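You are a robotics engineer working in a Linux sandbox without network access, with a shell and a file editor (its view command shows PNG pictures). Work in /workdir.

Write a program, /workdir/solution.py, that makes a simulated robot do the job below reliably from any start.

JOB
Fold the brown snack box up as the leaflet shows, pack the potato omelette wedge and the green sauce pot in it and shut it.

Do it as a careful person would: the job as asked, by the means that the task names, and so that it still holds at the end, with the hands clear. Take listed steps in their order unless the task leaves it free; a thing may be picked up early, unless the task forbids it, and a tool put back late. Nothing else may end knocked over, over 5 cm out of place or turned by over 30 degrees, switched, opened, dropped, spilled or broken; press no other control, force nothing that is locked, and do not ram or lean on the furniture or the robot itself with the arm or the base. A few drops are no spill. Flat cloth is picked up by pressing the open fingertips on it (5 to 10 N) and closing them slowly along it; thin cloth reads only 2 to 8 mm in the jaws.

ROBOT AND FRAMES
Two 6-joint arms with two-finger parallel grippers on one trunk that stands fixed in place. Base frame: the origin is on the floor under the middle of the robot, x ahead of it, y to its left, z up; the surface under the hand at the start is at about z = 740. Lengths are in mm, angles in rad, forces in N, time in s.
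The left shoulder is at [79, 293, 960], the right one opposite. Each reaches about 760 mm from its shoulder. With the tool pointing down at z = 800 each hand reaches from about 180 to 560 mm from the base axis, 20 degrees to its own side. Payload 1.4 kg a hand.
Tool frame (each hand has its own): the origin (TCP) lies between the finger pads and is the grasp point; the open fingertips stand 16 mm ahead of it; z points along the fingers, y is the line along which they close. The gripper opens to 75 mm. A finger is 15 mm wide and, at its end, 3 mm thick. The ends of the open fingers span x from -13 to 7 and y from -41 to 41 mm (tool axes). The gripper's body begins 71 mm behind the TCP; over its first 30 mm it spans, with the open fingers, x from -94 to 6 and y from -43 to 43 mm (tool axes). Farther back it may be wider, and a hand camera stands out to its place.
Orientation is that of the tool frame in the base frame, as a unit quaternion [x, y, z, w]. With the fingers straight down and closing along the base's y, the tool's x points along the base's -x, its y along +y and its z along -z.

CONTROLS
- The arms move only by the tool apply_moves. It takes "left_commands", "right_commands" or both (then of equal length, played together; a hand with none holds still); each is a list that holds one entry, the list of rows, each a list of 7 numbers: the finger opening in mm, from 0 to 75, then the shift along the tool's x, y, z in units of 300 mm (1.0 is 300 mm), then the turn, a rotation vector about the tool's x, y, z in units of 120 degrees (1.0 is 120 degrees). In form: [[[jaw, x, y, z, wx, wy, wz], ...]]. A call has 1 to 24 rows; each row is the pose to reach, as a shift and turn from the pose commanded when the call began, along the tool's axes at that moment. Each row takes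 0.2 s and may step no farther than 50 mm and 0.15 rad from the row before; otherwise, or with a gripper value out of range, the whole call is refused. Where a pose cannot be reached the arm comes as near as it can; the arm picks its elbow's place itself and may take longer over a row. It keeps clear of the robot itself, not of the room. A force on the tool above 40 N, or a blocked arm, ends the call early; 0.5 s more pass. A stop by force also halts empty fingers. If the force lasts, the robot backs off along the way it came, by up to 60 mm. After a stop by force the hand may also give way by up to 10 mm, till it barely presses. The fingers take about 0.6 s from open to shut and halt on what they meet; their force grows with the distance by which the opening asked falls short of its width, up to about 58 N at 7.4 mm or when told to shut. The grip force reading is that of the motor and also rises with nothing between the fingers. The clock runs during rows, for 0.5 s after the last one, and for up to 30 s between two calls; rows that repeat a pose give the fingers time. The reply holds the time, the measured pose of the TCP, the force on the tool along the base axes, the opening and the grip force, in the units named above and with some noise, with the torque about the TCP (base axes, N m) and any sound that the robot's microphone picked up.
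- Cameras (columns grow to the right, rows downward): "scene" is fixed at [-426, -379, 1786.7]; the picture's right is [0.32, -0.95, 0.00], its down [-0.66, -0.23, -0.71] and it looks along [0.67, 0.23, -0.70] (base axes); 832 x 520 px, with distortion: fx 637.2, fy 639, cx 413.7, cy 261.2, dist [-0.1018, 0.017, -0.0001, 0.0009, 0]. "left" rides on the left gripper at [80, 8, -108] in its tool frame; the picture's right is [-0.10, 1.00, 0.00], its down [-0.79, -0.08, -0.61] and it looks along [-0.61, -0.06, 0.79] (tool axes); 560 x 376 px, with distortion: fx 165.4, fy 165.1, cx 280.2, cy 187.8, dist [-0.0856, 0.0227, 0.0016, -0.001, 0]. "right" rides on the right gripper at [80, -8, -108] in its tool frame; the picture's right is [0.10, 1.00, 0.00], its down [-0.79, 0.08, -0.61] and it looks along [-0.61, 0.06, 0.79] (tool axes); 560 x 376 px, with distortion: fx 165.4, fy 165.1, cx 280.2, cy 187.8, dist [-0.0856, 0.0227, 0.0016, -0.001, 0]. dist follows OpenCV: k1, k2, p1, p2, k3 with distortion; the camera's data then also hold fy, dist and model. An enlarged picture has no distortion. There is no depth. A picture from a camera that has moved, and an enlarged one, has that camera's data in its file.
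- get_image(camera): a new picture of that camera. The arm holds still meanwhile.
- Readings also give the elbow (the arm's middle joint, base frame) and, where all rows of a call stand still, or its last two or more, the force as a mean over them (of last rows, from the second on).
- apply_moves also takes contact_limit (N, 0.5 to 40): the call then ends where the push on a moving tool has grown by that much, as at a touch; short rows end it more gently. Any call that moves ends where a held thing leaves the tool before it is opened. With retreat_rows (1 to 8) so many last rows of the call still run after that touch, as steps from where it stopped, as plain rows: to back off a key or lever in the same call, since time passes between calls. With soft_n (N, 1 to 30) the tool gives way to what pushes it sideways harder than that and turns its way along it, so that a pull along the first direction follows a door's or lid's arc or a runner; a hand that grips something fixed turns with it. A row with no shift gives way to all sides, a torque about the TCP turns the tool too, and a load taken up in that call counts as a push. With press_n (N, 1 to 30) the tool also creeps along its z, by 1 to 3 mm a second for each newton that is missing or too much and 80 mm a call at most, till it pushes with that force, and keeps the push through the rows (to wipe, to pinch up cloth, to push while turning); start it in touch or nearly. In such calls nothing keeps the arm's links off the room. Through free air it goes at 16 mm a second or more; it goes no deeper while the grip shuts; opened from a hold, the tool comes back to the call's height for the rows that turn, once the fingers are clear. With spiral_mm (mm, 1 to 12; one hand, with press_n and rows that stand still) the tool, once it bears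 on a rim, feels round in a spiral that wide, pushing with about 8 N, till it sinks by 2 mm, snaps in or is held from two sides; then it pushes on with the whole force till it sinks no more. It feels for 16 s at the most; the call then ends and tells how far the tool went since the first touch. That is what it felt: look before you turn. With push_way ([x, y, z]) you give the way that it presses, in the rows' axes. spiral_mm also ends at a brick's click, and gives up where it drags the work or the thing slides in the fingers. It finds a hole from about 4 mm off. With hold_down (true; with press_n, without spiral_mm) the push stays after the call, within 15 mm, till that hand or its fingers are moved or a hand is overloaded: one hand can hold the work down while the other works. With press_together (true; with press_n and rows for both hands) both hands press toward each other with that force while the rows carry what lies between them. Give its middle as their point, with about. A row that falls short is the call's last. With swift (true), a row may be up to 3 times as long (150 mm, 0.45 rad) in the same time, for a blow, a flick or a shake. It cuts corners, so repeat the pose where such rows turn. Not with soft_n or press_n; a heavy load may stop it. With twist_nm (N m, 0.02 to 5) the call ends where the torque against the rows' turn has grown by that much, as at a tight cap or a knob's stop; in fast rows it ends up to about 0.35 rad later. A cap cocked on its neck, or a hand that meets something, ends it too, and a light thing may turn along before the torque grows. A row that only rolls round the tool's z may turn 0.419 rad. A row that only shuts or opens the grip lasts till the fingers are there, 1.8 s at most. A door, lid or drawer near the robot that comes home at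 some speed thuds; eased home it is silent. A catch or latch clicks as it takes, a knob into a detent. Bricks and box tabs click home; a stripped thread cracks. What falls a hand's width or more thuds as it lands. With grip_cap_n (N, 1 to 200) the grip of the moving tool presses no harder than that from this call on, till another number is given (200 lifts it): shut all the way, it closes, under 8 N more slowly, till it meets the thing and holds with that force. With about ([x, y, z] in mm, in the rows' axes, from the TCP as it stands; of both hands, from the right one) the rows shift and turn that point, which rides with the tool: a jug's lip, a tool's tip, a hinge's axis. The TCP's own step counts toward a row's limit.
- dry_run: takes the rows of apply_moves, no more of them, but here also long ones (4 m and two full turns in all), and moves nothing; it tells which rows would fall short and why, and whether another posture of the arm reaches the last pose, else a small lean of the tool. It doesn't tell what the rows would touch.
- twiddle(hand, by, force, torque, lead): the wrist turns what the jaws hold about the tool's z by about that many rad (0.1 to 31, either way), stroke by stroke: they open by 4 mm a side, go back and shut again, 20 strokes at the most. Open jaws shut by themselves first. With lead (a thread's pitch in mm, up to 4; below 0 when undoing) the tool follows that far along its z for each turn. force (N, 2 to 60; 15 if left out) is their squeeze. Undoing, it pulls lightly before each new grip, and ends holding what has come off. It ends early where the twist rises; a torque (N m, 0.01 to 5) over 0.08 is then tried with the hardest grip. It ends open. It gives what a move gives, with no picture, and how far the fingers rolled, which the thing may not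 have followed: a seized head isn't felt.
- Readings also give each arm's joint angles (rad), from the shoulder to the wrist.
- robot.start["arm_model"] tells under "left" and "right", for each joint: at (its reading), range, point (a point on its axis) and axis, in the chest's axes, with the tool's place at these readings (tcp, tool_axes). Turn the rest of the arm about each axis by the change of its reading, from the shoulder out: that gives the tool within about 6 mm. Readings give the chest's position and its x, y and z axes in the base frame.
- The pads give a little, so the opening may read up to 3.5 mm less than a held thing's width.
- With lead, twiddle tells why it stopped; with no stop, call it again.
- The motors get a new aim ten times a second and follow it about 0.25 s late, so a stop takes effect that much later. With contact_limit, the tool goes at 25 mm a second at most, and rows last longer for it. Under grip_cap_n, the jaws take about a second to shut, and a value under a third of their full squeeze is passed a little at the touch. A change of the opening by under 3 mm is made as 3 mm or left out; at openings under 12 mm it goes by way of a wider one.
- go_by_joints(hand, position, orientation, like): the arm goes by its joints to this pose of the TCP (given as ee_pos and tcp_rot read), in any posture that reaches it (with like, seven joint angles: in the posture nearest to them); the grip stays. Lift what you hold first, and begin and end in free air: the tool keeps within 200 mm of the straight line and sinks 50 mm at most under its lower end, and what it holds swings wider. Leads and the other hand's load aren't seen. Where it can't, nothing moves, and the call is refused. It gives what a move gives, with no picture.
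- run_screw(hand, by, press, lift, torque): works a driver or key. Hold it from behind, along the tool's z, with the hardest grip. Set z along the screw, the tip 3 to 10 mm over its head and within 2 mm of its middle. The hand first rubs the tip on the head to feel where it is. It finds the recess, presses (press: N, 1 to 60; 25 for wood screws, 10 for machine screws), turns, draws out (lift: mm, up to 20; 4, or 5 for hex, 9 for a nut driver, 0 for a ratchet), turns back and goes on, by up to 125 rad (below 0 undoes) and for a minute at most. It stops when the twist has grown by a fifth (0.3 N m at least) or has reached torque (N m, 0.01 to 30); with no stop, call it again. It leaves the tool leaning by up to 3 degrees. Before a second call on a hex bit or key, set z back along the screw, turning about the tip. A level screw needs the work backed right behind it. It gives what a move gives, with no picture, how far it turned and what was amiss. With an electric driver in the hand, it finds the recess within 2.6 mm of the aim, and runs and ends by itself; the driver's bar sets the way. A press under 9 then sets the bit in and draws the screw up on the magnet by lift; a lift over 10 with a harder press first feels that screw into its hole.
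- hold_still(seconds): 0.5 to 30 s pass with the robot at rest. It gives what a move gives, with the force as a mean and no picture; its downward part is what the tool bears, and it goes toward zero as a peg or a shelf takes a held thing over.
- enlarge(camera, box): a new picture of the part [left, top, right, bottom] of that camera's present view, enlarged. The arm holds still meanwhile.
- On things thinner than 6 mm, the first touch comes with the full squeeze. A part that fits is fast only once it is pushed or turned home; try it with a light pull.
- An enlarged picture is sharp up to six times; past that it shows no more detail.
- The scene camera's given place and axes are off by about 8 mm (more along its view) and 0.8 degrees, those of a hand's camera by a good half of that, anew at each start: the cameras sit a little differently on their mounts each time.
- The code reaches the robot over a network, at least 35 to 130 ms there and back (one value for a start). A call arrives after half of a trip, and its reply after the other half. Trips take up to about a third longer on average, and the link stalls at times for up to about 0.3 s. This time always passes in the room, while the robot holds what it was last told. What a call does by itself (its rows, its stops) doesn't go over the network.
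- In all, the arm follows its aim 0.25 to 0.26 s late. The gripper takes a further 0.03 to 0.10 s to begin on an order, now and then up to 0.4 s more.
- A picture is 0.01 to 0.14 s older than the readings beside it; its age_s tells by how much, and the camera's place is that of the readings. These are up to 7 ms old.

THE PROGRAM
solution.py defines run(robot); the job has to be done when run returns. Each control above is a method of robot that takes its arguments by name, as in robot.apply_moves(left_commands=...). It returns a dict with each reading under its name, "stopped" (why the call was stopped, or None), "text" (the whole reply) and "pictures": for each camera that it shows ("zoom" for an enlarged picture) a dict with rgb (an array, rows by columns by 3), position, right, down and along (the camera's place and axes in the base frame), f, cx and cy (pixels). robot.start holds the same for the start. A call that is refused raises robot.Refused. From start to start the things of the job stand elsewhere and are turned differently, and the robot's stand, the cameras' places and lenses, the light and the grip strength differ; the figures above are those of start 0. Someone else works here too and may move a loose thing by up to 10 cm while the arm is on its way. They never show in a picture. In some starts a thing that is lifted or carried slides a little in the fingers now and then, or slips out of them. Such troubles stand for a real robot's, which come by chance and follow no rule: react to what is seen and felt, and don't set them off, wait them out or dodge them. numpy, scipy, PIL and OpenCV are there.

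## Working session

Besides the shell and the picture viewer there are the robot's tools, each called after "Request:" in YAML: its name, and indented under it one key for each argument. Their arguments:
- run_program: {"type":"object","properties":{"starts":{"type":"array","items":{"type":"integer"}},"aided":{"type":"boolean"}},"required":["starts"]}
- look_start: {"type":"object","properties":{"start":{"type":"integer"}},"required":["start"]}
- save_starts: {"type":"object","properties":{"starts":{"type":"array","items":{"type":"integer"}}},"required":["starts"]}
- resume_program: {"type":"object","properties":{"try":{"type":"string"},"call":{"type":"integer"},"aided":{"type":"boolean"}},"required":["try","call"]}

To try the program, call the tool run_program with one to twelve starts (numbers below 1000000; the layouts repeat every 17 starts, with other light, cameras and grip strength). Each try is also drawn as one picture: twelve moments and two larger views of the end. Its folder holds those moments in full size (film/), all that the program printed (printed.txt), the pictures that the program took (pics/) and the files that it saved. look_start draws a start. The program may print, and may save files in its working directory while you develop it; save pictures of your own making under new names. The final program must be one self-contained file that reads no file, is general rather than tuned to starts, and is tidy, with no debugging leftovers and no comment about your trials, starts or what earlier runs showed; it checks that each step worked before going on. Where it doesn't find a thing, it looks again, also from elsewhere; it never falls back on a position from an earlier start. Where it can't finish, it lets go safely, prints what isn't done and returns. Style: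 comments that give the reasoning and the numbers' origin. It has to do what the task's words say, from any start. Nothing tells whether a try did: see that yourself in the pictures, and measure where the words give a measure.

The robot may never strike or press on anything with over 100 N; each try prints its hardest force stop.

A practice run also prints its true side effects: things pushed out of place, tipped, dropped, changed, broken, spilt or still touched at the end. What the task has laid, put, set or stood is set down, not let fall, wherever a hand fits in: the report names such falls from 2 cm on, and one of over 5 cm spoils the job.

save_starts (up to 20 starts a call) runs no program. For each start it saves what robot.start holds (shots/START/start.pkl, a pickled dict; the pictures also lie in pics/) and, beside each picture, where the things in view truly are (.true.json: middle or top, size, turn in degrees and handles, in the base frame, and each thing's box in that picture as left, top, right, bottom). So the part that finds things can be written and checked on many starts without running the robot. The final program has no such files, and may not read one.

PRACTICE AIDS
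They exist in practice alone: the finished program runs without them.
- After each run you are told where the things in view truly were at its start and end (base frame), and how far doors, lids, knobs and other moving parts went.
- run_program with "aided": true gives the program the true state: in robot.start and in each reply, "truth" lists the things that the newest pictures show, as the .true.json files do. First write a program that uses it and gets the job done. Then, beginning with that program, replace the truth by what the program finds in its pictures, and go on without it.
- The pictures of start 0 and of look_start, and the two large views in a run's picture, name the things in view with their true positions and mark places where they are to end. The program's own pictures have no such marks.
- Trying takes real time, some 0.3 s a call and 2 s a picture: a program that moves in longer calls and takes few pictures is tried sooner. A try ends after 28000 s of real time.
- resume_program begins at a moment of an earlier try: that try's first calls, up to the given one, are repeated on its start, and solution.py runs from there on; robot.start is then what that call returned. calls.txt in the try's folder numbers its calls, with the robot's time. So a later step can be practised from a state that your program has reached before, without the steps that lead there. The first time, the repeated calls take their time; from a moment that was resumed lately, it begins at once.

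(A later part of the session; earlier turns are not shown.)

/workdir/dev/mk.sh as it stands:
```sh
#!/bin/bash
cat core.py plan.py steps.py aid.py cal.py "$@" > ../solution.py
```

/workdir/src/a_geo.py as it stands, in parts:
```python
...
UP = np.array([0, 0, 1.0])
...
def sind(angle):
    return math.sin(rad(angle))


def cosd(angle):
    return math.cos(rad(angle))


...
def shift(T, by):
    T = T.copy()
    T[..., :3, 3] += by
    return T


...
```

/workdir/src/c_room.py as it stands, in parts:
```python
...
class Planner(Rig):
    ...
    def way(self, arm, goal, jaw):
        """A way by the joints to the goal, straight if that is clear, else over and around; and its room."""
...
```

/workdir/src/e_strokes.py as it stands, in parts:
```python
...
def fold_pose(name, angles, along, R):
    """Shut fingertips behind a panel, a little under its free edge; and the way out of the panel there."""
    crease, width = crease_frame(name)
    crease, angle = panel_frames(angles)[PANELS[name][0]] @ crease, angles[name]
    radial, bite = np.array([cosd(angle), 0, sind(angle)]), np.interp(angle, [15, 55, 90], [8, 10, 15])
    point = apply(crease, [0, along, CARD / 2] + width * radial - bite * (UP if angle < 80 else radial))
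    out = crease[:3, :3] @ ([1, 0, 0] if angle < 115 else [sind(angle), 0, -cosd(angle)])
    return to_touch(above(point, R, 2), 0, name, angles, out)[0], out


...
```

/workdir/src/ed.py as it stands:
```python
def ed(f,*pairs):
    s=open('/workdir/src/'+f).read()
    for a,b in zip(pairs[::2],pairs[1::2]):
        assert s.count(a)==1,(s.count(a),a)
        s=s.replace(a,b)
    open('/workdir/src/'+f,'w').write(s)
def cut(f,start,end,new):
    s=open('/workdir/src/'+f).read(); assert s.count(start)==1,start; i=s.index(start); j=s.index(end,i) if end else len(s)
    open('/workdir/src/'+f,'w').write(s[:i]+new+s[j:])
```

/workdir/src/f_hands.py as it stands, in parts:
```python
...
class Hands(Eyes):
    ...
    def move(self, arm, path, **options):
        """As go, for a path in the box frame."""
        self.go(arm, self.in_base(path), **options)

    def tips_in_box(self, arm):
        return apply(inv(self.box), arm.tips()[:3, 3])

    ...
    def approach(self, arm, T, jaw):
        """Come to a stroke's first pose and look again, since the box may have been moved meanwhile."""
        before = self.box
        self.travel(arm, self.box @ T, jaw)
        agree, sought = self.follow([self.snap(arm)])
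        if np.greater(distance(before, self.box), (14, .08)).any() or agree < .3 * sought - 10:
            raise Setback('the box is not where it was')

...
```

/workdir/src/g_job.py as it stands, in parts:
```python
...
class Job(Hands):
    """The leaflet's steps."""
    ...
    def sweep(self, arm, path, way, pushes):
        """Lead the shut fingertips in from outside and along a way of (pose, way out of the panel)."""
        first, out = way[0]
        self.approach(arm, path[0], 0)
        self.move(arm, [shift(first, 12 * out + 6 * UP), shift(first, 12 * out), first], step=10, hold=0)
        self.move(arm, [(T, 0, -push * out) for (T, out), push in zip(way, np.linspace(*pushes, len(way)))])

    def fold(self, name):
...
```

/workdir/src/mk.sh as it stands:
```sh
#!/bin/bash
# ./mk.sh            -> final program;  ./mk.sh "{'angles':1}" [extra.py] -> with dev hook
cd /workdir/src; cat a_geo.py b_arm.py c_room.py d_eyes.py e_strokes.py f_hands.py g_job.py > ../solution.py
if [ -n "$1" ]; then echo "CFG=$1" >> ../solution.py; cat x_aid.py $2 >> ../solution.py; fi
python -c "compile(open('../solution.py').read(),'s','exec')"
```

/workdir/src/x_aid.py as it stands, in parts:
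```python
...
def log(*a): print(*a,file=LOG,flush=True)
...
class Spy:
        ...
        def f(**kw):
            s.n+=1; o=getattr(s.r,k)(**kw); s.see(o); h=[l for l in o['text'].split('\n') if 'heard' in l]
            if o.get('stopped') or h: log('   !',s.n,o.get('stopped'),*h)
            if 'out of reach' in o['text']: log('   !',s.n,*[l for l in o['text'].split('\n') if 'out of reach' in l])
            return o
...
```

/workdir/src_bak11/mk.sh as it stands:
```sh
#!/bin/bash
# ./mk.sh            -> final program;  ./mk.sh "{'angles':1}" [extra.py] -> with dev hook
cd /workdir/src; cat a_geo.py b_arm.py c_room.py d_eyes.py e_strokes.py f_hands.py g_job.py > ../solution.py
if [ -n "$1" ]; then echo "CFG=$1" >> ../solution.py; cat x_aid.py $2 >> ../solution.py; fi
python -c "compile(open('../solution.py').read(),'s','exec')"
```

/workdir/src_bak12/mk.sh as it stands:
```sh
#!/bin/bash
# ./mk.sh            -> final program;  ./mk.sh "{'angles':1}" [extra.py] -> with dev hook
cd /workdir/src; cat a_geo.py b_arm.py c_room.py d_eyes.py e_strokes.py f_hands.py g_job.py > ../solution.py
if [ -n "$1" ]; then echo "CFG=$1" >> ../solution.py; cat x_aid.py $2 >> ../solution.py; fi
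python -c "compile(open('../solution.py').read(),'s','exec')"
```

```bash
cd /workdir; ./lg 063_start51 416 510 150 | grep -v "see \[\]"
```

```text
 416 pot 0.83 [334.5 -32.4 0 ] (array([341., -31., 754]), -177)
== 416 t1053 pack wedge | wall+=92 wall-=90 ear+=89 ear-=90 front=94 top=88 inner=92 back=92 lid=-30 flap=97
 419 wedge 0.85 [680.5 23 -153 ] (array([696., 28., 752]), -152)
 420 take_up l [267 133 45] err [1 -2 3] jaw 73 | [378 -32 -18]
 421 wedge 0.86 [680.5 23 -153 ] (array([696., 28., 752]), -152)
 422 take_up l [263 135 5] err [-3 -1 -3] jaw 73 | [378 -32 -18]
 423 take_up l [266 134 7] err [-1 -2 -1] jaw 53 | [378 -32 -18]
 424 take_up l [266 134 7] err [-1 -2 -1] jaw 0 | [378 -32 -18]
 RECOVER
 425 let_go l [266 134 7] err [-1 -2 -2] jaw 0 | [378 -32 -18]
 426 let_go l [266 134 7] err [-1 -2 -2] jaw 16 | [378 -32 -18]
 427 withdraw l [243 157 78] err [-1 2 -5] jaw 16 | [378 -32 -18]
 442 wedge 0.58 [700 16 -123] (array([718., 26., 752]), -122)
== 442 t1097 pack wedge | wall+=93 wall-=90 ear+=89 ear-=90 front=94 top=88 inner=92 back=92 lid=-30 flap=97
 444 wedge 0.88 [704.5 17.5 -123 ] (array([718., 26., 752]), -122)
 446 rake l [259 148 63] err [-1 1 -5] jaw 0 | [378 -32 -18]
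 447 wedge 0.87 [636.9 25.9 -120 ] (array([650., 36., 752]), -119)
 RECOVER
 448 let_go l [259 148 63] err [-1 1 -5] jaw 0 | [378 -32 -18]
 449 let_go l [259 146 63] err [-2 -1 -6] jaw 16 | [378 -32 -18]
 450 withdraw l [260 149 144] err [-0 2 -4] jaw 16 | [378 -32 -18]
 465 wedge 0.57 [636 28 -123] (array([650., 36., 752]), -119)
== 465 t1138 pack wedge | wall+=93 wall-=89 ear+=89 ear-=91 front=94 top=88 inner=92 back=92 lid=-30 flap=97
 467 wedge 0.85 [639 26.5 -120 ] (array([650., 36., 752]), -119)
 468 take_up r [232 123 40] err [-2 -3 -2] jaw 75 | [378 -32 -18]
 469 wedge 0.35 [628.5 14.5 6 ] (array([650., 36., 752]), -119)
 RECOVER
 470 let_go r [232 122 40] err [-2 -3 -2] jaw 75 | [378 -32 -18]
 471 let_go r [232 122 40] err [-2 -3 -2] jaw 75 | [378 -32 -18]
 472 withdraw r [214 103 112] err [0 -0 -4] jaw 75 | [378 -32 -18]
 487 wedge 0.57 [636 28 -123] (array([650., 36., 752]), -119)
== 487 t1171 pack wedge | wall+=93 wall-=90 ear+=89 ear-=91 front=94 top=88 inner=92 back=92 lid=-30 flap=97
 489 wedge 0.85 [639 26.5 -120 ] (array([650., 36., 752]), -119)
 490 take_up r [233 124 44] err [-1 -2 2] jaw 75 | [378 -32 -18]
 491 wedge 0.37 [628.5 14.5 6 ] (array([650., 36., 752]), -119)
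 RECOVER
 492 let_go r [233 124 43] err [-1 -2 1] jaw 75 | [378 -32 -18]
 493 let_go r [233 123 43] err [-1 -2 1] jaw 75 | [378 -32 -18]
 494 withdraw r [214 103 114] err [0 -0 -3] jaw 75 | [378 -32 -18]
 509 wedge 0.57 [636 28 -123] (array([650., 36., 752]), -119)
== 509 t1205 pack wedge | wall+=93 wall-=90 ear+=89 ear-=91 front=94 top=88 inner=92 back=92 lid=-30 flap=97
```

```bash
cd /workdir; sed -n 125,140p src/e_strokes.py; grep -n "def grasps" -A42 src/e_strokes.py; grep -n "def find_thing" -A32 src/d_eyes.py; grep -n "^FOUND" src/*.py; ls runs/063_start51/pics | grep -E "^(41[89]|42[0-9]|46[7-9])"; cat src/v.py
```

```text
def folds(name, angles, along, peak):
    """The fingertips slide under a lifted panel's edge and push it over; their flank must not overhang that edge."""
    out = crease_frame(name)[0][:3, 0]
    X = finger_edges(above([0, 0, -99], ANY, 0), 0)
    overhang = np.subtract(*(np.where(X[..., 2] < z, -X @ out, -99).max(1) for z in (16, 4)))
    R, overhang = ANY[overhang < 2.6], overhang[overhang < 2.6]
    states = [{**angles, name: k} for k in np.maximum([0, 0, 50, 90, 125, peak], angles[name])]
    T = [fold_pose(name, state, along, R)[0] for state in states]
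    return Strokes([shift(T[0], 60 * UP + 15 * out)] + T[1:], 0, states, (name,), .05 * lean(R) + 2 * overhang)


def ear_pose(name, angles, R):
    """Shut fingertips behind an ear, low down: higher up they would lean over it and jam it."""
    frame = panel_frames(angles)[name]
    out = unit(-frame[:3, 2] * [1, 1, 0])
    return *to_touch(pose(apply(frame, [105 if name == 'ear+' else -105, 101.6, 0]), R), 0, name, angles, out), out
316:def grasps(name):
317-    """Hand poses in a thing's frame, with the fingertips 4 mm above its underside; and the cost of each.
318-
319-    Between its converging sides the wedge would be squeezed out like a pip. So one pad lies on a side and
320-    the other on the opposite corner: both then push along one line.
321-    """
322-    lines = [((0, 0, 0), roll, 0) for roll in range(0, 360, 15)] if name == 'pot' else [
323-        ((16.4, -2.6 * side, 0), 19 * side + roll + skew, abs(skew)) for side in (1, -1) for roll in (0, 180) for skew in (0, 7, -7)]
324-    poses, costs = [], []
325-    for middle, roll, cost in lines:
326-        # The pads' middle, 3 mm off the tool's axis, crosses that line at the pot's rim or halfway up the wedge.
327-        R, height = level([roll], (0, 15, 28, 36, 44, 50)), 22 if name == 'pot' else 14
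328-        spot = middle + height * UP + 3 * R[:, :, 0]
329-        poses.append(pose(spot - R[:, :, 2] * ((spot[:, 2] - 4 - lowest(R)) / R[:, 2, 2])[:, None], R))
330-        costs.append(cost + .05 * lean(R))
331-    return np.concatenate(poses), np.concatenate(costs)
332-
333-
334-def rakes(name, place, way, angles):
335-    """Shut fingertips dip 7 mm behind a thing and draw it along; with the camera to one side they lean and reach farthest."""
336-    line = place[:3, 3] - np.outer(np.arange(60), unit(way))
337-    depth = footprint_distance(name, place, line)
338-    edge, leans = np.argmax(depth > 0), np.array([25, 36, 46, 52, 57, 61] * 2)
339-    R = np.array([turn(z=math.degrees(math.atan2(-way[1], -way[0]))) @ turn(y=-a) @ pointing(90 if k < 6 else -90) for k, a in enumerate(leans)])
340-    T = above(line[edge] - np.outer(7 * np.tan(np.radians(leans)) + 3, unit(way)), R, HEIGHT[name] - 7)
341-    # A side that is met at a slant lets the thing slip away sideways.
342-    slant = 1 - (depth[edge + 5] - depth[edge]) / 5
343-    return Strokes([shift(T, 50 * UP), T, shift(T, way), shift(T, way + 50 * UP)], 0, [angles] * 4, cost=.1 * leans + 40 * slant)
366:    def find_thing(self, name, views, middle, reach, base=0):
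367-        """Look for the pot by its green label or for the wedge; base is the height that it stands on."""
368-        gauge, yaws, size = (by_colour(like_pot), [0], .8) if name == 'pot' else (self.wedge_gauge, range(0, 360, 3), .95)
369-        cell = 4 if reach > 150 else 1.5
370-        pattern = outline_pattern([FOOTPRINT[name] * size], base + HEIGHT[name], 8, cell)
371-        place, score = match(views, gauge, pattern, middle, reach, cell, yaws)
372-        self.things.pop(name, None)
373-        if score > FOUND:
374-            self.things[name] = shift(place, base * UP)
375-        return score
376-
377-    def follow(self, views, shifted=1):
378-        """Fit the box to new pictures; if its edges are not where they were, search around for it."""
379-        views = sorted(views, key=lambda view: -len(silhouette(view, self.box, self.angles)[0]))
380-        self.doubt(BOX_PART, np.multiply([2, 2, .5], shifted))
381-        before = self.state(), self.spread
382-        agree, sought = np.sum([self.fit(view) for view in views], 0)
383-        if agree < .75 * sought:
384-            first = self.state(), self.spread
385-            self.set_state(before[0])
386-            self.spread = before[1].copy()
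387-            self.doubt(BOX_PART, [15, 15, 5])
388-            x, y, yaw = flat(self.box)
389-            self.box = match(views, by_colour(like_card), box_pattern(self.angles), (x, y), 130, 8, yaw + np.arange(-40, 41, 5))[0]
390-            second = np.sum([self.fit(view, (22, 14, 8, 4, 3)) for view in views], 0)
391-            if second[0] > max(1.15 * agree + 5, .5 * second[1]):
392-                return second
393-            # A fit that most edges gainsay would only spoil what is known of the arms.
394-            x, self.spread = first if agree > .35 * sought else before
395-            self.set_state(x)
396-        return agree, sought
397-
398-    def scan(self, views, ranges):
src/d_eyes.py:238:FOUND = .3  # a pattern scores 0.5 to 0.9 on its thing and up to about 0.2 elsewhere
419_right.json
419_right.png
421_right.json
421_right.png
424_right.json
424_right.png
469_left.json
469_left.png
# python v.py run n [n...] : overlay of the fitted model (blue all, red silhouette) on the pictures of those records
exec(open('/workdir/src/ld.py').read())
armd,R=records(sys.argv[1]); ims=[]
for n in sys.argv[2:]:
  for r in R:
    if r['n']==int(n) and 'after' in r:
        j,V=replay(armd,r); j.set_state(r['after'].copy())
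        for v in V[:3]:
            im=draw(j,v,None,3); P=v.pixels(apply(inv(v.camera())@j.box,np.concatenate(panel_corners(j.angles))))*3
            lo=np.clip(P.min(0)-40,0,None).astype(int); hi=(P.max(0)+40).astype(int); im=im[lo[1]:hi[1],lo[0]:hi[0]]
            k=min(640/im.shape[1],480/im.shape[0]); im=cv2.resize(im,None,fx=k,fy=k,interpolation=cv2.INTER_AREA); o=np.zeros((480,640,3),'u1'); o[:im.shape[0],:im.shape[1]]=im[:480,:640]; cv2.putText(o,n,(4,20),0,.7,(0,255,255),2); ims.append(o)
while len(ims)%2: ims.append(ims[0]*0)
cv2.imwrite('/workdir/v.png',np.vstack([np.hstack(ims[i:i+2]) for i in range(0,len(ims),2)]))
```

View /workdir/runs/063_start55/film/06_159s.png

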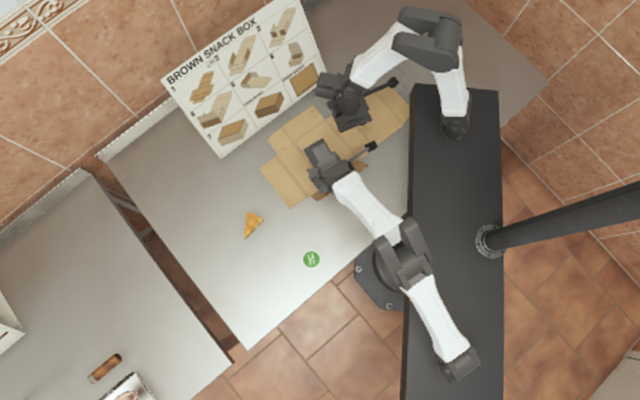

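```bash
cd /workdir; for r in runs/06[23]_start*; do grep -A9 "^== .*fold wall" $r/log.txt | grep -E "^==|plan|sweep" | sed 's/  */ /g; s/\. / /g; s/\.]/]/g; s/\[ /[/g; s/ | true.*//' | awk -v r=${r#runs/} '/^==/{printf "\n%s %s ", r,$5} /plan/{printf "%s %s %s %s ",$2,$7,$8,$9} /sweep/{n++; if(n%2==0){sub(/.*sweep . /,""); sub(/jaw 0 \|/,""); printf "%s", $0}}'; done | cut -c1-140 | grep -v '^$' | awk 'NR<52'
```

```text
062_start18 wall+ right z[-0.4 0.2 -0.9]x[-0.8 [39 -20 21] err [0 -5 2]  wall+=153 ear+=-19 [312 -103 -69 t0]
062_start18 wall- left z[0.2 -0.1 -1 [-32 -14 28] err [6 1 9]  ear-=-13 wall-=151 [406 -60 -31 t0]
062_start19 wall- left z[0.3 -0.5 -0.8]x[0.9 [-37 -8 27] err [2 7 6]  wall-=150 ear-=-13 [535 -153 5 t0]
062_start19 wall+ right z[0 0.4 -0.9]x[0 [39 -16 24] err [1 -1 4]  wall+=152 ear+=-20 [440 -122 -8 t0]
062_start20 wall+ right z[-0.4 0.2 -0.9]x[-0.8 [39 -20 23] err [1 -5 4]  wall+=152 ear+=-18 [331 -56 -60 t0]
062_start20 wall- left z[0.1 -0.2 -1 [-30 -14 30] err [8 1 10]  ear-=-15 wall-=151 [384 -56 -31 t0]
062_start24 wall+ right z[0 0.4 -0.9]x[-1 [35 -18 25] err [-4 -3 4]  wall+=154 ear+=-23 [391 -198 -18 t0]
062_start24 wall- left z[-0 -0.4 -0.9]x[0 [-36 -13 29] err [3 2 7]  wall-=149 ear-=-12 [430 -62 -20 t0]
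062_start26 wall+ right z[0 0 -1]x[-0.5 [38 -18 24] err [-0 -3 4]  wall+=153 ear+=-21 [354 -129 -10 t0]
062_start26 wall- left z[0.1 -0.2 -1 [-32 -16 27] err [6 -1 8]  wall-=152 ear-=-16 [389 -60 -31 t0]
062_start28 wall+ right z[-0.2 0.1 -1 [37 -17 23] err [-2 -2 3]  wall+=154 ear+=-23 [334 -165 -28 t0]
062_start28 wall- left z[0.2 -0.1 -1 [-31 -14 27] err [7 1 8]  wall-=151 ear-=-15 [398 -65 -32 t0]
062_start31 wall+ right z[0 0 -1]x[-1 [36 -20 23] err [-2 -5 3]  wall+=153 ear+=-22 [404 -208 -35 t0]
062_start31 wall- left z[0.2 -0.1 -1 [-32 -15 28] err [6 -0 9]  wall-=150 ear-=-13 [404 -62 -31 t0]
062_start38 wall- left z[0.4 -0.2 -0.9]x[-0 [-32 -13 31] err [6 2 12]  wall-=148 ear-=-10 [399 -252 -48 t0]
062_start38 wall+ right z[-0.2 0.4 -0.9]x[-0.9 [40 -21 23] err [1 -6 3]  wall+=153 ear+=-20 [395 -58 -32 t0]
062_start44 wall+ right z[0 0.2 -1 [37 -20 24] err [-2 -5 3]  ear+=-22 wall+=153 [428 -143 -30 t0]
062_start49 wall+ right z[0 0.2 -1 [39 -21 25] err [-0 -6 4]  wall+=153 ear+=-21 [375 -56 -26 t0]
062_start49 wall- left z[0.2 -0.1 -1 [-30 -14 28] err [8 1 9]  wall-=151 ear-=-14 [385 -64 -32 t0]
063_start51 wall+ right z[0 0.4 -0.9]x[-1 [37 -24 23] err [-1 -9 2]  wall+=154 ear+=-22 [403 -28 -41 t0]
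063_start51 wall- left z[0.2 -0.1 -1 [-32 -14 27] err [6 1 9]  wall-=151 ear-=-14 [401 -60 -31 t0]
063_start53 wall- left z[0.6 -0.4 -0.7]x[0.1 [-38 -7 27] err [1 8 6]  wall-=149 ear-=-12 [531 -150 5 t0]
063_start53 wall+ right z[0 0.4 -0.9]x[0 [41 -17 23] err [2 -2 3]  wall+=152 ear+=-20 [437 -120 -8 t0]
063_start54 wall+ right z[-0.4 0.2 -0.9]x[-0.8 [39 -21 22] err [1 -6 3]  wall+=153 ear+=-18 [332 -57 -61 t0]
063_start54 wall- left z[0.2 -0.1 -1 [-29 -16 28] err [9 -1 9]  ear-=-16 wall-=153 [386 -58 -32 t0]
063_start55 wall- left z[0.4 -0.2 -0.9]x[-0 [-44 -8 5] err [-6 7 -14]  wall-=52 [399 -250 -48 t0]
063_start55 wall- left z[0.4 0 -0.9]x[-0 [-46 -9 2] err [-8 6 -17]  [399 -250 -48 t0]
063_start55 wall- left z[0.4 0 -0.9]x[-0 [-46 -9 2] err [-8 6 -17]  [399 -250 -48 t0]
063_start55 wall- left z[0.4 0 -0.9]x[-0 [-46 -10 3] err [-8 5 -16]  wall-=55 [399 -250 -48 t0]
063_start55 wall- left z[0.4 0 -0.9]x[-0 [-46 -8 3] err [-8 7 -16]  [398 -250 -48 t0]
063_start55 wall- left z[0.4 0 -0.9]x[-0 [-46 -9 2] err [-8 6 -16]  [398 -251 -48 t0]
063_start55 wall- left z[0.4 0 -0.9]x[-0 [-45 -11 3] err [-7 4 -15]  [398 -251 -48 t0]
063_start55 wall- 
063_start56 wall- left z[0.2 0.1 -1 [-34 -14 29] err [4 1 10]  wall-=149 ear-=-11 [435 -147 -75 t0]
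063_start56 wall+ right z[-0.3 0.5 -0.8]x[-0.5 [39 -20 26] err [0 -5 4]  wall+=152 ear+=-20 [394 -66 -32 t0]
063_start57 wall- left z[0.2 -0.4 -0.9]x[0 [-35 -13 30] err [4 2 9]  wall-=148 ear-=-11 [452 -126 -12 t0]
063_start57 wall+ right z[-0.2 0.4 -0.9]x[-0.9 [38 -20 23] err [-1 -5 3]  wall+=153 ear+=-21 [399 -68 -31 t0]
063_start58 wall+ right z[0 0.4 -0.9]x[-1 [36 -18 25] err [-3 -3 4]  wall+=153 ear+=-22 [400 -200 -18 t0]
063_start58 wall- left z[0.2 0 -1 [-29 -16 29] err [9 -1 10]  wall-=150 ear-=-13 [430 -62 -32 t0]
063_start61 wall+ right z[0 0.6 -0.8]x[-1 [43 -14 24] err [4 1 3]  wall+=150 ear+=-16 [422 -139 -29 t0]
063_start61 wall- left z[0.2 -0.1 -1 [-33 -15 28] err [5 -0 9]  wall-=150 ear-=-13 [411 -62 -32 t0]
063_start63 wall+ right z[-0.2 0 -1 [38 -18 21] err [-1 -3 2]  wall+=155 ear+=-21 [259 -150 -79 t0]
063_start63 wall- left z[0.1 -0.2 -1 [-31 -14 28] err [7 1 9]  wall-=150 ear-=-13 [395 -63 -31 t0]
063_start67 wall- left z[0.2 -0.4 -0.9]x[0 [-36 -14 28] err [2 1 8]  wall-=149 ear-=-11 [452 -49 -15 t0]
063_start67 wall+ right z[0 0.6 -0.8]x[-1 [44 -13 25] err [5 2 4]  wall+=150 ear+=-17 [400 -64 -20 t0]
```

```bash
cd /workdir; cat src/b_arm.py
```

```text
# ------------------------------------------------------------------ the arms

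JOINTS = [0, 1, 3, 4, 5, 6]  # the third of the seven readings is a joint that this arm lacks
TIP = pose([0, 0, 16])  # the fingertips from the TCP
CAMERA = pose([80, 0, -124])  # the hand camera from the fingertips
# The joints' servos: stiffness (N m per rad) and the lead that overcomes their friction (rad).
STIFFNESS = np.array([80, 80, 80, 10, 10, 10])
FRICTION = np.array([5, 11, 11, 7, 4, 5]) / 1000
# What the motor readings miss, as the hand cameras show it: bending (rad per N m), and play that
# is taken up against the last motion and by the arm's weight (rad).
BENDING = np.array([0, .52, .42, 6, 1.1, 0]) / 1000
PLAY = np.array([2.6, .74, .15, .43, 1, 1]) / 1000
SAG = np.array([0, 2.2, 0, 2.8, 3.8, 0]) / 1000
LINK_KG = np.array([1.47, .98, .47, .35, .6])
# The spread of the errors that are new at each start: joint zeros, the camera's mount (shift, turn)
# and the arm's foot (shift, tilt).
ERROR_SPREAD = np.array([.01, .01, .01, .03, .03, .05] + [4] * 3 + [.005] * 3 + [8, 4, 2.5, .004, .004, 1e-4])


class Arm:
    """Kinematics of one arm, its estimated errors, and what it was last told."""

    def __init__(self, name, start):
        model, chest = start['arm_model'][name], np.array([0, 0, 960])
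        self.name, self.side = name, 1 if name == 'left' else -1
        self.q0 = np.array(model['at'])[JOINTS]
        self.points = np.array(model['point'])[JOINTS] + chest
        self.axes = unit(np.array(model['axis'])[JOINTS])
        self.low, self.high = np.array(model['range'])[JOINTS].T
        self.tips0 = pose(model['tcp'] + chest, nearest_rotation(model['tool_axes'])) @ TIP
        self.errors = np.zeros(len(ERROR_SPREAD))
        self.view = self.card = None  # its camera's last picture, and the card's colour in that camera
        self.way = np.zeros(6)  # which way each joint last turned, -1 to 1
        self.read(start)
        self.jaw = self.opening
        self.restart()

    def read(self, reply):
        x, y, z, w = unit(reply[self.name + '_tcp_rot'])
        vector = unit([x, y, z]) * 2 * math.atan2(norm([x, y, z]), w)
        self.reading = pose(reply[self.name + '_ee_pos'], rot(vector)) @ TIP
        self.q = np.array(reply[self.name + '_joint angles'])[JOINTS]
        self.opening = reply[self.name + '_opening']

    def restart(self):
        """Go on from where the arm is."""
        self.command, self.q_aim, self.aim = self.reading, self.q.copy(), self.tips()
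        self.push, self.anchored = np.zeros(3), False

    def nominal(self, q):
        """The fingertips' pose and the joints' points and axes, as the robot reckons them."""
        R, t, points, axes_now = np.eye(3), np.zeros(3), np.empty((6, 3)), np.empty((6, 3))
        for i in range(6):
            points[i], axes_now[i] = R @ self.points[i] + t, R @ self.axes[i]
            R = R @ rot(self.axes[i] * (q[i] - self.q0[i]))
            t = points[i] - R @ self.points[i]
        return pose(t, R) @ self.tips0, points, axes_now

    def slack(self, q, way):
        """How far the links have turned beyond the motors."""
        T, P, A = self.nominal(q)
        centres = np.array([*(P[1:4] + P[2:5]) / 2, P[5], apply(T, [-35, 0, -106])])
        load = np.zeros(6)
        for i in range(1, 6):
            lever = LINK_KG[i - 1:] @ (centres[i - 1:] - P[i])
            load[i] = .00981 * (lever[0] * A[i, 1] - lever[1] * A[i, 0])
        return BENDING * load + SAG * np.tanh(load / .15) - PLAY * way

    def foot(self, errors):
        # The stand gives under the arm: on average 2 mm down and 0.015 rad of tilt.
        return pose(errors[12:15] - 2 * UP) @ about(self.points[0], errors[15:] + [0, -.015, 0])

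    def real(self, q, errors=None, slack=None):
        """As nominal, but where things truly are."""
        errors = self.errors if errors is None else errors
        T, P, A = self.nominal(q + errors[:6] + (self.slack(q, self.way) if slack is None else slack))
        T[:3, 3] -= 1.65 * (unit(P[2] - P[1]) + unit(P[3] - P[2]))  # both long links are that much short
        foot = self.foot(errors)
        return foot @ T, apply(foot, P), A @ foot[:3, :3].T

    def tips(self):
        """Where the fingertips are now."""
        return self.real(self.q)[0] @ inv(self.nominal(self.q)[0]) @ self.reading

    def joints_near(self, T, q):
        """Damped Newton steps from q to the joints for the true pose T; and the miss (1 rad as 200 mm)."""
        for _ in range(20):
            now, P, A = self.real(q)
            miss = np.r_[T[:3, 3] - now[:3, 3], 200 * rot_vector(T[:3, :3] @ now[:3, :3].T)]
            if norm(miss) < .05:
                break
            J = np.c_[np.cross(A, now[:3, 3] - P), 200 * A].T
            step = np.linalg.solve(J.T @ J + 25 * np.eye(6), J.T @ miss)
            q = np.clip(q + step * min(1, .5 / (abs(step).max() + 1e-9)), self.low, self.high)
        return q, norm(miss)

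    def command_for(self, q, push):
        """The pose to ask for so that the soft joints come to q and the fingertips push as given."""
        T, P, A = self.nominal(q)
        torque = np.cross(A, T[:3, 3] - P) @ push / 1000
        return self.nominal(q + self.way * FRICTION + torque / STIFFNESS)[0]

    def posture(self, T):
        """In closed form, for any array of poses: the joints, the reach to spare (mm), and points on the links.

        The lengths are those of the robot's arm model: upper arm, forearm and the wrist's offsets.
        """
        foot, shoulder, upper, fore = self.foot(self.errors), np.array([*self.points[0][:2], 960]), 262.3, 250.6
        T = inv(foot) @ T
        x, z = T[..., :3, 0], T[..., :3, 2]
        wrist = T[..., :3, 3] - 44 * x - 182.3 * z
        out = unit((wrist - shoulder) * [1, 1, 0])
        pitch = np.arctan2((z * out).sum(-1), z[..., 2]) % (2 * np.pi)
        swing = np.arcsin(np.clip((z * np.cross(UP, out)).sum(-1), -1, 1))
        link = np.cos(pitch)[..., None] * out - np.sin(pitch)[..., None] * UP
        roll = np.arctan2((x * np.cross(z, link)).sum(-1), (x * link).sum(-1))
        far = ((wrist - shoulder) * out).sum(-1) - 20 - 74 * np.sin(pitch)
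        high = wrist[..., 2] - shoulder[2] - 74 * np.cos(pitch)
        span = np.hypot(far, high)
        bend = np.arccos(np.clip((span ** 2 - upper ** 2 - fore ** 2) / (2 * upper * fore), -1, 1))
        lift = np.arctan2(far, high) - np.arctan2(fore * np.sin(bend), upper + fore * np.cos(bend))
        q = np.stack([-self.side * np.arctan2(out[..., 1], out[..., 0]), lift, bend + .24, pitch - lift - bend - .24,
                      np.pi / 2 + self.side * swing, -self.side * roll], -1) - self.errors[:6]
        spare = np.minimum(upper + fore - 6 - span, (np.minimum(q - self.low, self.high - q).min(-1) - .05) * 200)
        root = shoulder + 20 * out
        elbow = root + upper * (out * np.sin(lift)[..., None] + UP * np.cos(lift)[..., None])
        end = root + out * far[..., None] + UP * high[..., None]
        links = [wrist - 40 * link, wrist - 70 * link, end, (end + wrist) / 2 - 25 * link]
        links += [elbow + (end - elbow) * t for t in (0, .2, .4, .6, .8)]
        return q, spare, apply(foot, np.stack(links, -2))


class Rig:
    """Moves the arms along true poses."""

    def __init__(self, robot):
        self.robot, self.heard = robot, ''
        self.load = None  # while a thing is in the air: the arm, the thing, and the pose in which it was taken
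        self.arms = [Arm(name, robot.start) for name in HANDS]

    def other(self, arm):
        return self.arms[arm is self.arms[0]]

    def take(self, reply):
        self.heard += ' '.join(line for line in reply['text'].split('\n') if 'heard' in line)
        for arm in self.arms:
            arm.read(reply)

    def wait(self, seconds):
        self.take(self.robot.hold_still(seconds=seconds))

    def anchor(self, arm):
        """Rows count from the commanded pose, which is not reported; go_by_joints sets it to a known one."""
        T = arm.command @ inv(TIP)
        vector = rot_vector(T[:3, :3])
        quaternion = [*(unit(vector) * math.sin(norm(vector) / 2)).tolist(), math.cos(norm(vector) / 2)]
        try:
            self.take(self.robot.go_by_joints(hand=arm.name, position=T[:3, 3].tolist(), orientation=quaternion,
                                              like=np.insert(arm.q, 2, 0).tolist()))
        except self.robot.Refused:
            return
        arm.anchored = True

    def go(self, arm, path, **options):
        self.go_together({arm: path}, **options)

    def go_together(self, paths, step=20, twist=.1, hold=1, **options):
        """Follow paths of equal length. A waypoint is a pose, or (pose, jaw) or (pose, jaw, push).

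        A row takes 0.2 s, so step (mm) and twist (rad) set the speed; hold repeats the last row.
        """
        rows, before = {arm: [] for arm in paths}, {arm: (arm.aim, arm.q_aim, arm.push) for arm in paths}
        for waypoints in zip(*paths.values()):
            waypoints = [w if isinstance(w, tuple) else (w,) for w in waypoints]
            longest = np.max([distance(arm.aim, w[0]) for arm, w in zip(paths, waypoints)], 0)
            count = max(1, math.ceil((longest / [step, twist]).max() - .01))
            for arm, w in zip(paths, waypoints):
                jaw = w[1] if len(w) > 1 else arm.jaw
                push = w[2] if len(w) > 2 else np.zeros(3)
                for part in np.arange(1, count + 1) / count:
                    q, miss = arm.joints_near(between(arm.aim, w[0], part), arm.q_aim)
                    if miss > 25:
                        for own, state in before.items():
                            own.aim, own.q_aim, own.push = state
                        raise Setback(f'the {arm.name} hand cannot reach its way')
                    arm.way, arm.q_aim = np.clip(arm.way + (q - arm.q_aim) / .002, -1, 1), q
                    command = arm.command_for(q, arm.push + (push - arm.push) * part)
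                    rows[arm].append((command, arm.jaw + (jaw - arm.jaw) * part))
                arm.aim, arm.jaw, arm.push = w[0], jaw, push
        self.play(rows, hold, options)

    def play(self, rows, hold, options):
        """Cut the rows to the robot's limits (50 mm and 0.15 rad a row, 24 rows a call) and send them."""
        short, last = {arm: [] for arm in rows}, {arm: arm.command for arm in rows}
        for row in zip(*rows.values()):
            longest = np.max([distance(last[arm] @ inv(TIP), T @ inv(TIP)) for arm, (T, _) in zip(rows, row)], 0)
            count = max(1, math.ceil((longest / [46, .14]).max()))
            for arm, (T, jaw) in zip(rows, row):
                short[arm] += [(between(last[arm], T, (i + 1) / count), jaw) for i in range(count)]
                last[arm] = T
        for own in short.values():
            own += own[-1:] * hold
        size = math.ceil(len(own) / math.ceil(len(own) / 24))
        for first in range(0, len(own), size):
            stop = self.send({arm: own[first:first + size] for arm, own in short.items()}, options)
            if 'left the tool' in stop and not self.load:
                # That was only card sliding between the fingers. Both arms' commands were reset, so both go on.
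                done = first + int(re.search(r'row (\d+)', stop)[1]) - 1
                rest = {arm: short.get(arm, [(arm.command, arm.jaw)] * len(own))[done:] for arm in self.arms}
                for arm in self.arms:
                    arm.command, arm.anchored = arm.reading, False
                return self.play(rest, 0, options)
            if stop:
                self.load = None if 'left the tool' in stop else self.load
                # A stop sets both arms' commands to where they are; a pose out of reach only that of the arm concerned.
                for arm in rows if stop.startswith(('out of reach', 'refused')) else self.arms:
                    arm.restart()
                raise Setback(f'a move fell short ({stop})')

    def send(self, rows, options):
        """One call; gives the reason if it was cut short."""
        commands = {}
        for arm, own in rows.items():
            moves = [(TIP @ inv(arm.command) @ T @ inv(TIP), jaw) for T, jaw in own]
            commands[arm.name + '_commands'] = [[
                np.r_[np.clip(jaw, 0, 75), D[:3, 3] / 300, rot_vector(D[:3, :3]) / rad(120)].tolist()
                for D, jaw in moves]]
        try:
            reply = self.robot.apply_moves(**commands, **options)
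        except self.robot.Refused as why:
            return f'refused: {why}'
        self.take(reply)
        for arm, own in rows.items():
            arm.command = own[-1][0]
        return (reply['stopped'] or '').split(';')[0] or 'out of reach' * ('out of reach' in reply['text'])
```

```bash
cd /workdir/src; cat > x_sweep.py <<'E'
def sweep(s, arm, path, way, pushes):
    first, out = way[0]
    s.approach(arm, path[0], 0)
    s.move(arm, [shift(first, 12 * out + 6 * UP), shift(first, 12 * out), first], step=10, hold=0)
    W=[(T, 0, -push * out) for (T, out), push in zip(way, np.linspace(*pushes, len(way)))]
    for i in range(0,len(W),2):
        s.move(arm, W[i:i+2], hold=0); x,y,z=s.tips_in_box(arm); log('      r %.0f a %.0f'%(math.hypot(x+81,z),math.degrees(math.atan2(z,-x-81))))
Job.sweep=sweep
_ns=Job.next_step
def ns(s):
    r=_ns(s); return r if len(s.steps)<2 else None
Job.next_step=ns
E
./mk.sh "{'state':'/workdir/runs/063_start55/state71.pkl'}" x_sweep.py; python v.py 063_start51 >/dev/null 2>&1; cd /workdir; python - <<'E'
import cv2,numpy as np,glob
fs=sorted(glob.glob('runs/063_start51/pics/*.png')); print([f.split('/')[-1] for f in fs][-40:])
E
```

```text
['521_right.png', '523_right.png', '530_left.png', '532_left.png', '534_left.png', '537_right.png', '539_right.png', '541_right.png', '544_right.png', '546_right.png', '552_left.png', '554_left.png', '556_left.png', '559_right.png', '561_right.png', '563_right.png', '567_right.png', '569_right.png', '575_left.png', '577_left.png', '579_left.png', '582_right.png', '584_right.png', '586_right.png', '589_right.png', '591_right.png', '597_left.png', '599_left.png', '601_left.png', '604_right.png', '606_right.png', '608_right.png', '612_right.png', '614_right.png', '620_left.png', '622_left.png', '624_left.png',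 '627_right.png', '629_right.png', '631_right.png']
```

Request:
resume_program:
  try: "063_start55"
  call: 71
  aided: true

```text
start 55: the program ran to its end; ended at 198 s after 32 calls; force stops 0; side effects: none; picture: runs/064_start55/film.png
truly, at the start (base frame, mm): brown snack box middle [399.0, -251.0, 741.0], turned 132.0 degrees; potato omelette wedge middle [595.0, -5.0, 752.0], turned -109.0 degrees; brown snack box inside top [398.0, -251.0, 742.0], turned 132.0 degrees; green sauce pot middle [416.0, 73.0, 752.0], turned 107.0 degrees; brown snack box right side wall middle [325.0, -167.0, 741.0], turned to -0.0 degrees (shut 90.0, open 0.0); brown snack box back wall middle [330.0, -313.0, 741.0], turned to -0.0 degrees (shut 90.0, open 0.0); brown snack box right ear middle [391.0, -108.0, 741.0], turned to -0.0 degrees (shut 90.0, open 0.0); brown snack box lid middle [263.0, -372.0, 741.0], turned to -0.0 degrees (shut 90.0, open 0.0); brown snack box front wall middle [469.0, -188.0, 741.0], turned to -0.0 degrees (shut 90.0, open 0.0); brown snack box left side wall middle [474.0, -334.0, 741.0], turned to -0.0 degrees (shut 90.0, open 0.0); brown snack box wall top middle [494.0, -166.0, 741.0], turned to -0.0 degrees (shut 90.0, open 0.0); brown snack box inner wall middle [518.0, -144.0, 741.0], turned to -0.0 degrees (shut 90.0, open 0.0); brown snack box left ear middle [540.0, -275.0, 741.0], turned to -0.0 degrees (shut 90.0, open 0.0); brown snack box lid flap middle [200.0, -429.0, 741.0], turned to 0.0 degrees (shut 90.0, open 0.0); leaflet middle [626.0, -415.0, 873.0], turned -136.0 degrees
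truly, at the end (base frame, mm): brown snack box middle [399.0, -250.0, 741.0], turned 132.0 degrees; potato omelette wedge middle [595.0, -5.0, 752.0], turned -109.0 degrees; brown snack box inside top [398.0, -251.0, 742.0], turned 132.0 degrees; green sauce pot middle [416.0, 73.0, 752.0], turned 107.0 degrees; brown snack box right side wall middle [333.0, -176.0, 766.0], turned to 54.5 degrees (shut 90.0, open 0.0); brown snack box back wall middle [330.0, -312.0, 741.0], turned to -0.0 degrees (shut 90.0, open 0.0); brown snack box lid middle [263.0, -372.0, 741.0], turned to 0.0 degrees (shut 90.0, open 0.0); brown snack box right ear middle [399.0, -117.0, 766.0], turned to 0.0 degrees (shut 90.0, open 0.0); brown snack box lid flap middle [200.0, -429.0, 741.0], turned to 0.0 degrees (shut 90.0, open 0.0); brown snack box left side wall middle [474.0, -333.0, 741.0], turned to 0.0 degrees (shut 90.0, open 0.0); brown snack box front wall middle [468.0, -188.0, 741.0], turned to 0.0 degrees (shut 90.0, open 0.0); brown snack box wall top middle [493.0, -165.0, 741.0], turned to -0.0 degrees (shut 90.0, open 0.0); brown snack box left ear middle [540.0, -274.0, 741.0], turned to 0.0 degrees (shut 90.0, open 0.0); leaflet middle [626.0, -415.0, 873.0], turned -136.0 degrees; brown snack box inner wall middle [518.0, -143.0, 741.0], turned to -0.0 degrees (shut 90.0, open 0.0)
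truly, parts that move: brown snack box right side wall turns from 90 (shut) to 0 (open) degrees: -0 at the start, -0 to 111.9 on the way, 54.5 at the end; brown snack box back wall turns from 90 (shut) to 0 (open) degrees: -0 at the start, -0 to -0 on the way, -0 at the end; brown snack box right ear turns from 90 (shut) to 0 (open) degrees: -0 at the start, -0 to -0 on the way, 0 at the end; brown snack box lid turns from 90 (shut) to 0 (open) degrees: -0 at the start, -0 to -0 on the way, 0 at the end; brown snack box front wall turns from 90 (shut) to 0 (open) degrees: -0 at the start, -0 to -0 on the way, 0 at the end; brown snack box left side wall turns from 90 (shut) to 0 (open) degrees: -0 at the start, -0 to -0 on the way, 0 at the end; brown snack box wall top turns from 90 (shut) to 0 (open) degrees: -0 at the start, -0 to -0 on the way, -0 at the end; brown snack box inner wall turns from 90 (shut) to 0 (open) degrees: -0 at the start, -0 to -0 on the way, -0 at the end
Not done: the box is not folded up, the pot is not packed, the wedge is not packed, the lid is not shut
t198 n103 Fwall-,Fwall-
```

```bash
cd /workdir; grep -E "sweep|  r " runs/064_start55/log.txt | sed 's/  */ /g; s/\. / /g; s/\.]/]/g; s/\[ /[/g; s/\[39.*//; s/jaw 0//' | paste -sd' ' | sed 's/ \([0-9]* sweep\)/\n\1/g' | head -28
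cat > mont.py <<'E'
import cv2,numpy as np,sys
ims=[cv2.resize(cv2.imread(f),None,fx=1.4,fy=1.4) for f in sys.argv[1:]]
while len(ims)%2: ims.append(ims[0]*0)
cv2.imwrite('/workdir/v.png',np.vstack([np.hstack(ims[i:i+2]) for i in range(0,len(ims),2)]))
E
ls runs/063_start51/pics/*.png | sed 's/.*\///' | awk -F_ '$1>445 && $1<525' | paste -sd' '; awk '$1>=417 && $1<=424' runs/063_start51/calls.txt
```

```text
78 sweep l [-141 -16 7] err [-1 -1 -0]  |  
79 sweep l [-140 -16 10] err [1 -1 -3]  | wall-=16   r 60 a 9 
80 sweep l [-136 -16 20] err [-3 -1 -5]  | wall-=26   r 58 a 20 
81 sweep l [-129 -16 31] err [-5 -1 -6]  | wall-=38   r 57 a 33 
82 sweep l [-107 -16 48] err [4 -1 5]  | wall-=65   r 55 a 62 
83 sweep l [-89 -16 54] err [8 -1 6]  | wall-=83   r 54 a 81 
84 sweep l [-74 -15 55] err [10 -0 7]  | wall-=99   r 55 a 97 
85 sweep l [-59 -14 57] err [14 1 10]  | wall-=112   r 61 a 111 
86 sweep l [-48 -12 47] err [13 3 4]  | wall-=54   r 58 a 124 
87 sweep l [-44 -10 36] err [8 5 -2]  |   r 52 a 136 
88 sweep l [-42 -9 21] err [2 6 -8]  |   r 44 a 151 
89 sweep l [-44 -8 3] err [-6 7 -16]  |   r 37 a 176
448_right.png 451_left.png 453_left.png 462_left.png 469_left.png 472_left.png 474_left.png 483_left.png 485_left.png 487_left.png 491_right.png 493_right.png 495_right.png 498_left.png 501_left.png 507_left.png 509_left.png 511_left.png 514_right.png 516_right.png 518_right.png 521_right.png 523_right.png
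417 1056.2 s apply_moves
418 1059.2 s apply_moves
419 1059.4 s get_image
420 1062.0 s apply_moves
421 1062.1 s get_image
422 1063.9 s apply_moves
423 1065.0 s apply_moves
424 1071.2 s apply_moves
```

```bash
cd /workdir/src; cp -r /workdir/src /workdir/src_bak13; python - <<'E'
from ed import *
ed('e_strokes.py','''    """Shut fingertips behind a panel, a little under its free edge; and the way out of the panel there."""
''','''    """Shut fingertips behind a panel, under its free edge; and the way out of the panel there.

    They stick to the card and would ride over the edge as it falls away, so near upright they aim a third of the way down.
    """
''','''    radial, bite = np.array([cosd(angle), 0, sind(angle)]), np.interp(angle, [15, 55, 90], [8, 10, 15])
''','''    radial = np.array([cosd(angle), 0, sind(angle)])
    bite = np.interp(angle, [15, 55, 90, 120, 150], [8, width / 4, width / 3, width / 3, 15])
''')
ed('g_job.py','''        self.move(arm, [(T, 0, -push * out) for (T, out), push in zip(way, np.linspace(*pushes, len(way)))])
''','''        # A crease resists most at the end; more push than it takes would make the fingertips run ahead.
        pushes = pushes[0] + (pushes[1] - pushes[0]) * np.linspace(0, 1, len(way)) ** 2
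        self.move(arm, [(T, 0, -push * out) for (T, out), push in zip(way, pushes)])
''')
E
sed -i 's/np.linspace(\*pushes, len(way)))\]/pushes[0] + (pushes[1] - pushes[0]) * np.linspace(0, 1, len(way)) ** 2)]/; s/len(s.steps)<2/len(s.steps)<2/' x_sweep.py
./mk.sh "{'state':'/workdir/runs/063_start55/state71.pkl'}" x_sweep.py; cd /workdir; python mont.py runs/063_start51/pics/{451_left,453_left,501_left,498_left}.png
```

```text
(no output)
```

Request:
resume_program:
  try: "063_start55"
  call: 71
  aided: true

```text
start 55: the program ran to its end; ended at 197 s after 32 calls; force stops 0; side effects: none; picture: runs/065_start55/film.png
truly, at the start (base frame, mm): brown snack box middle [399.0, -251.0, 741.0], turned 132.0 degrees; potato omelette wedge middle [595.0, -5.0, 752.0], turned -109.0 degrees; brown snack box inside top [398.0, -251.0, 742.0], turned 132.0 degrees; green sauce pot middle [416.0, 73.0, 752.0], turned 107.0 degrees; brown snack box right side wall middle [325.0, -167.0, 741.0], turned to -0.0 degrees (shut 90.0, open 0.0); brown snack box back wall middle [330.0, -313.0, 741.0], turned to -0.0 degrees (shut 90.0, open 0.0); brown snack box right ear middle [391.0, -108.0, 741.0], turned to -0.0 degrees (shut 90.0, open 0.0); brown snack box lid middle [263.0, -372.0, 741.0], turned to -0.0 degrees (shut 90.0, open 0.0); brown snack box front wall middle [469.0, -188.0, 741.0], turned to -0.0 degrees (shut 90.0, open 0.0); brown snack box left side wall middle [474.0, -334.0, 741.0], turned to -0.0 degrees (shut 90.0, open 0.0); brown snack box wall top middle [494.0, -166.0, 741.0], turned to -0.0 degrees (shut 90.0, open 0.0); brown snack box inner wall middle [518.0, -144.0, 741.0], turned to -0.0 degrees (shut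 90.0, open 0.0); brown snack box left ear middle [540.0, -275.0, 741.0], turned to -0.0 degrees (shut 90.0, open 0.0); brown snack box lid flap middle [200.0, -429.0, 741.0], turned to 0.0 degrees (shut 90.0, open 0.0); leaflet middle [626.0, -415.0, 873.0], turned -136.0 degrees
truly, at the end (base frame, mm): brown snack box middle [399.0, -250.0, 741.0], turned 132.0 degrees; potato omelette wedge middle [595.0, -5.0, 752.0], turned -109.0 degrees; brown snack box inside top [398.0, -251.0, 742.0], turned 132.0 degrees; green sauce pot middle [416.0, 73.0, 752.0], turned 107.0 degrees; brown snack box right side wall middle [344.0, -189.0, 772.0], turned to 88.7 degrees (shut 90.0, open 0.0); brown snack box back wall middle [330.0, -312.0, 741.0], turned to -0.0 degrees (shut 90.0, open 0.0); brown snack box lid middle [263.0, -372.0, 741.0], turned to 0.0 degrees (shut 90.0, open 0.0); brown snack box right ear middle [408.0, -127.0, 772.0], turned to -7.7 degrees (shut 90.0, open 0.0); brown snack box lid flap middle [200.0, -429.0, 741.0], turned to 0.0 degrees (shut 90.0, open 0.0); brown snack box left side wall middle [474.0, -333.0, 741.0], turned to 0.0 degrees (shut 90.0, open 0.0); brown snack box front wall middle [468.0, -188.0, 741.0], turned to 0.0 degrees (shut 90.0, open 0.0); brown snack box wall top middle [493.0, -165.0, 741.0], turned to -0.0 degrees (shut 90.0, open 0.0); brown snack box left ear middle [540.0, -274.0, 741.0], turned to 0.1 degrees (shut 90.0, open 0.0); leaflet middle [626.0, -415.0, 873.0], turned -136.0 degrees; brown snack box inner wall middle [518.0, -143.0, 741.0], turned to -0.0 degrees (shut 90.0, open 0.0)
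truly, parts that move: brown snack box right side wall turns from 90 (shut) to 0 (open) degrees: -0 at the start, -0 to 150 on the way, 88.7 at the end; brown snack box back wall turns from 90 (shut) to 0 (open) degrees: -0 at the start, -0.2 to -0 on the way, -0 at the end; brown snack box right ear turns from 90 (shut) to 0 (open) degrees: -0 at the start, -20.4 to -0 on the way, -7.7 at the end; brown snack box lid turns from 90 (shut) to 0 (open) degrees: -0 at the start, -0 to 0.1 on the way, 0 at the end; brown snack box front wall turns from 90 (shut) to 0 (open) degrees: -0 at the start, -0 to 0.1 on the way, 0 at the end; brown snack box left side wall turns from 90 (shut) to 0 (open) degrees: -0 at the start, -0 to -0 on the way, 0 at the end; brown snack box wall top turns from 90 (shut) to 0 (open) degrees: -0 at the start, -0 to -0 on the way, -0 at the end; brown snack box inner wall turns from 90 (shut) to 0 (open) degrees: -0 at the start, -0 to -0 on the way, -0 at the end
Not done: the box is not folded up, the pot is not packed, the wedge is not packed, the lid is not shut
t197 n103 Fwall-,Linner
```

```bash
cd /workdir; grep -E "sweep|  r |see \['" runs/065_start55/log.txt | sed 's/  */ /g; s/\. / /g; s/\.]/]/g; s/\[ /[/g; s/\[39.*//; s/jaw 0//' | paste -sd' ' | sed 's/ \([0-9]* sweep\)/\n\1/g' | head -28; grep == runs/065_start55/log.txt; cat src/ld.py
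```

```text
78 sweep l [-141 -16 6] err [-2 -1 -1]  |  
79 sweep l [-140 -16 8] err [-1 -1 -4]  | wall-=15   r 60 a 8 
80 sweep l [-137 -16 17] err [-6 -1 -6]  | wall-=23   r 59 a 17 
81 sweep l [-132 -16 27] err [-9 -1 -5]  | wall-=34   r 58 a 28 
82 sweep l [-126 -16 35] err [-16 -1 -4]  | wall-=43   r 57 a 38 
83 sweep l [-98 -17 47] err [-2 -2 6]  | wall-=74   r 50 a 70 
84 sweep l [-80 -17 47] err [4 -2 5]  | wall-=92   r 47 a 91 
85 sweep l [-68 -17 45] err [6 -2 5]  | wall-=107   r 47 a 106 
86 sweep l [-57 -15 44] err [8 -0 5]  | wall-=120   r 50 a 119 
87 sweep l [-48 -15 37] err [6 -0 3]  | wall-=132   r 50 a 131 
88 sweep l [-42 -15 30] err [3 0 1]  | wall-=142 ear-=-2   r 49 a 143 
89 sweep l [-39 -15 25] err [-1 -0 6]  | wall-=148 ear-=-9   r 49 a 149  99 see ['wall-', 'ear-'] 2 359/362 
== 71 t136 fold wall- | wall-=13 | true wall-=13
== 99 t190 lift inner | wall-=90 ear-=-9 | true wall-=89 ear-=-8
# offline access to a run's states and records
import sys,pickle,time,glob
for f in ('a_geo','b_arm','c_room','d_eyes','e_strokes','f_hands','g_job'): exec(compile(open(f'/workdir/src/{f}.py').read(),f+'.py','exec'))
np.set_printoptions(precision=1,suppress=True,linewidth=200)
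def mkarms(ds):
    arms=[Arm.__new__(Arm) for _ in HANDS]
    for a,x in zip(arms,ds): a.__dict__.update(x)
    return arms
def unpack_view(d,arms):
    v=View.__new__(View); v.__dict__.update(d); v.arm=arms[d['arm']=='right']; v.rgb=cv2.imdecode(d['png'],1); v.colours=colours_of(v.rgb); return v
def state(run,n):
    d=pickle.load(open(f'/workdir/runs/{run}/state{n}.pkl','rb')); j=Job.__new__(Job); arms=mkarms(d['arms'])
    j.__dict__.update(d,arms=arms,overview=[unpack_view(v,arms) for v in d['overview']]); [setattr(v.arm,'view',v) for v in j.overview]; return j
def records(run): return pickle.load(open(f'/workdir/runs/{run}/rec.pkl','rb'))
def replay(armd,r):
    j=Job.__new__(Job); j.arms=mkarms(armd); j.things=dict(r.get('things',{})); j.set_state(r['x'].copy())
    if 'P' in r: j.spread=r['P'].copy()
    for a,c in zip(j.arms,r['card']): a.card=c
    return j,[unpack_view(v,j.arms) for v in r['views']]
def draw(j,v,angles=None,scale=2):
    im=cv2.resize(np.clip(v.rgb*1.0,0,255).astype('u1')[...,::-1],None,fx=scale,fy=scale,interpolation=cv2.INTER_CUBIC); A=angles or j.angles
    P=apply(inv(v.camera())@j.box,folded(panel_frames(A),EDGE_PANEL,np.c_[EDGES[:,2:4],np.full(len(EDGES),.8)]))
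    for p in v.pixels(P[P[:,2]>15]): cv2.circle(im,tuple(np.rint((p+.5)*scale).astype(int).tolist()),1,(255,0,0),-1)
    for p in silhouette(v,j.box,A)[2]: cv2.circle(im,tuple(np.rint((p+.5)*scale).astype(int).tolist()),1,(0,0,255),-1)
    return im
```

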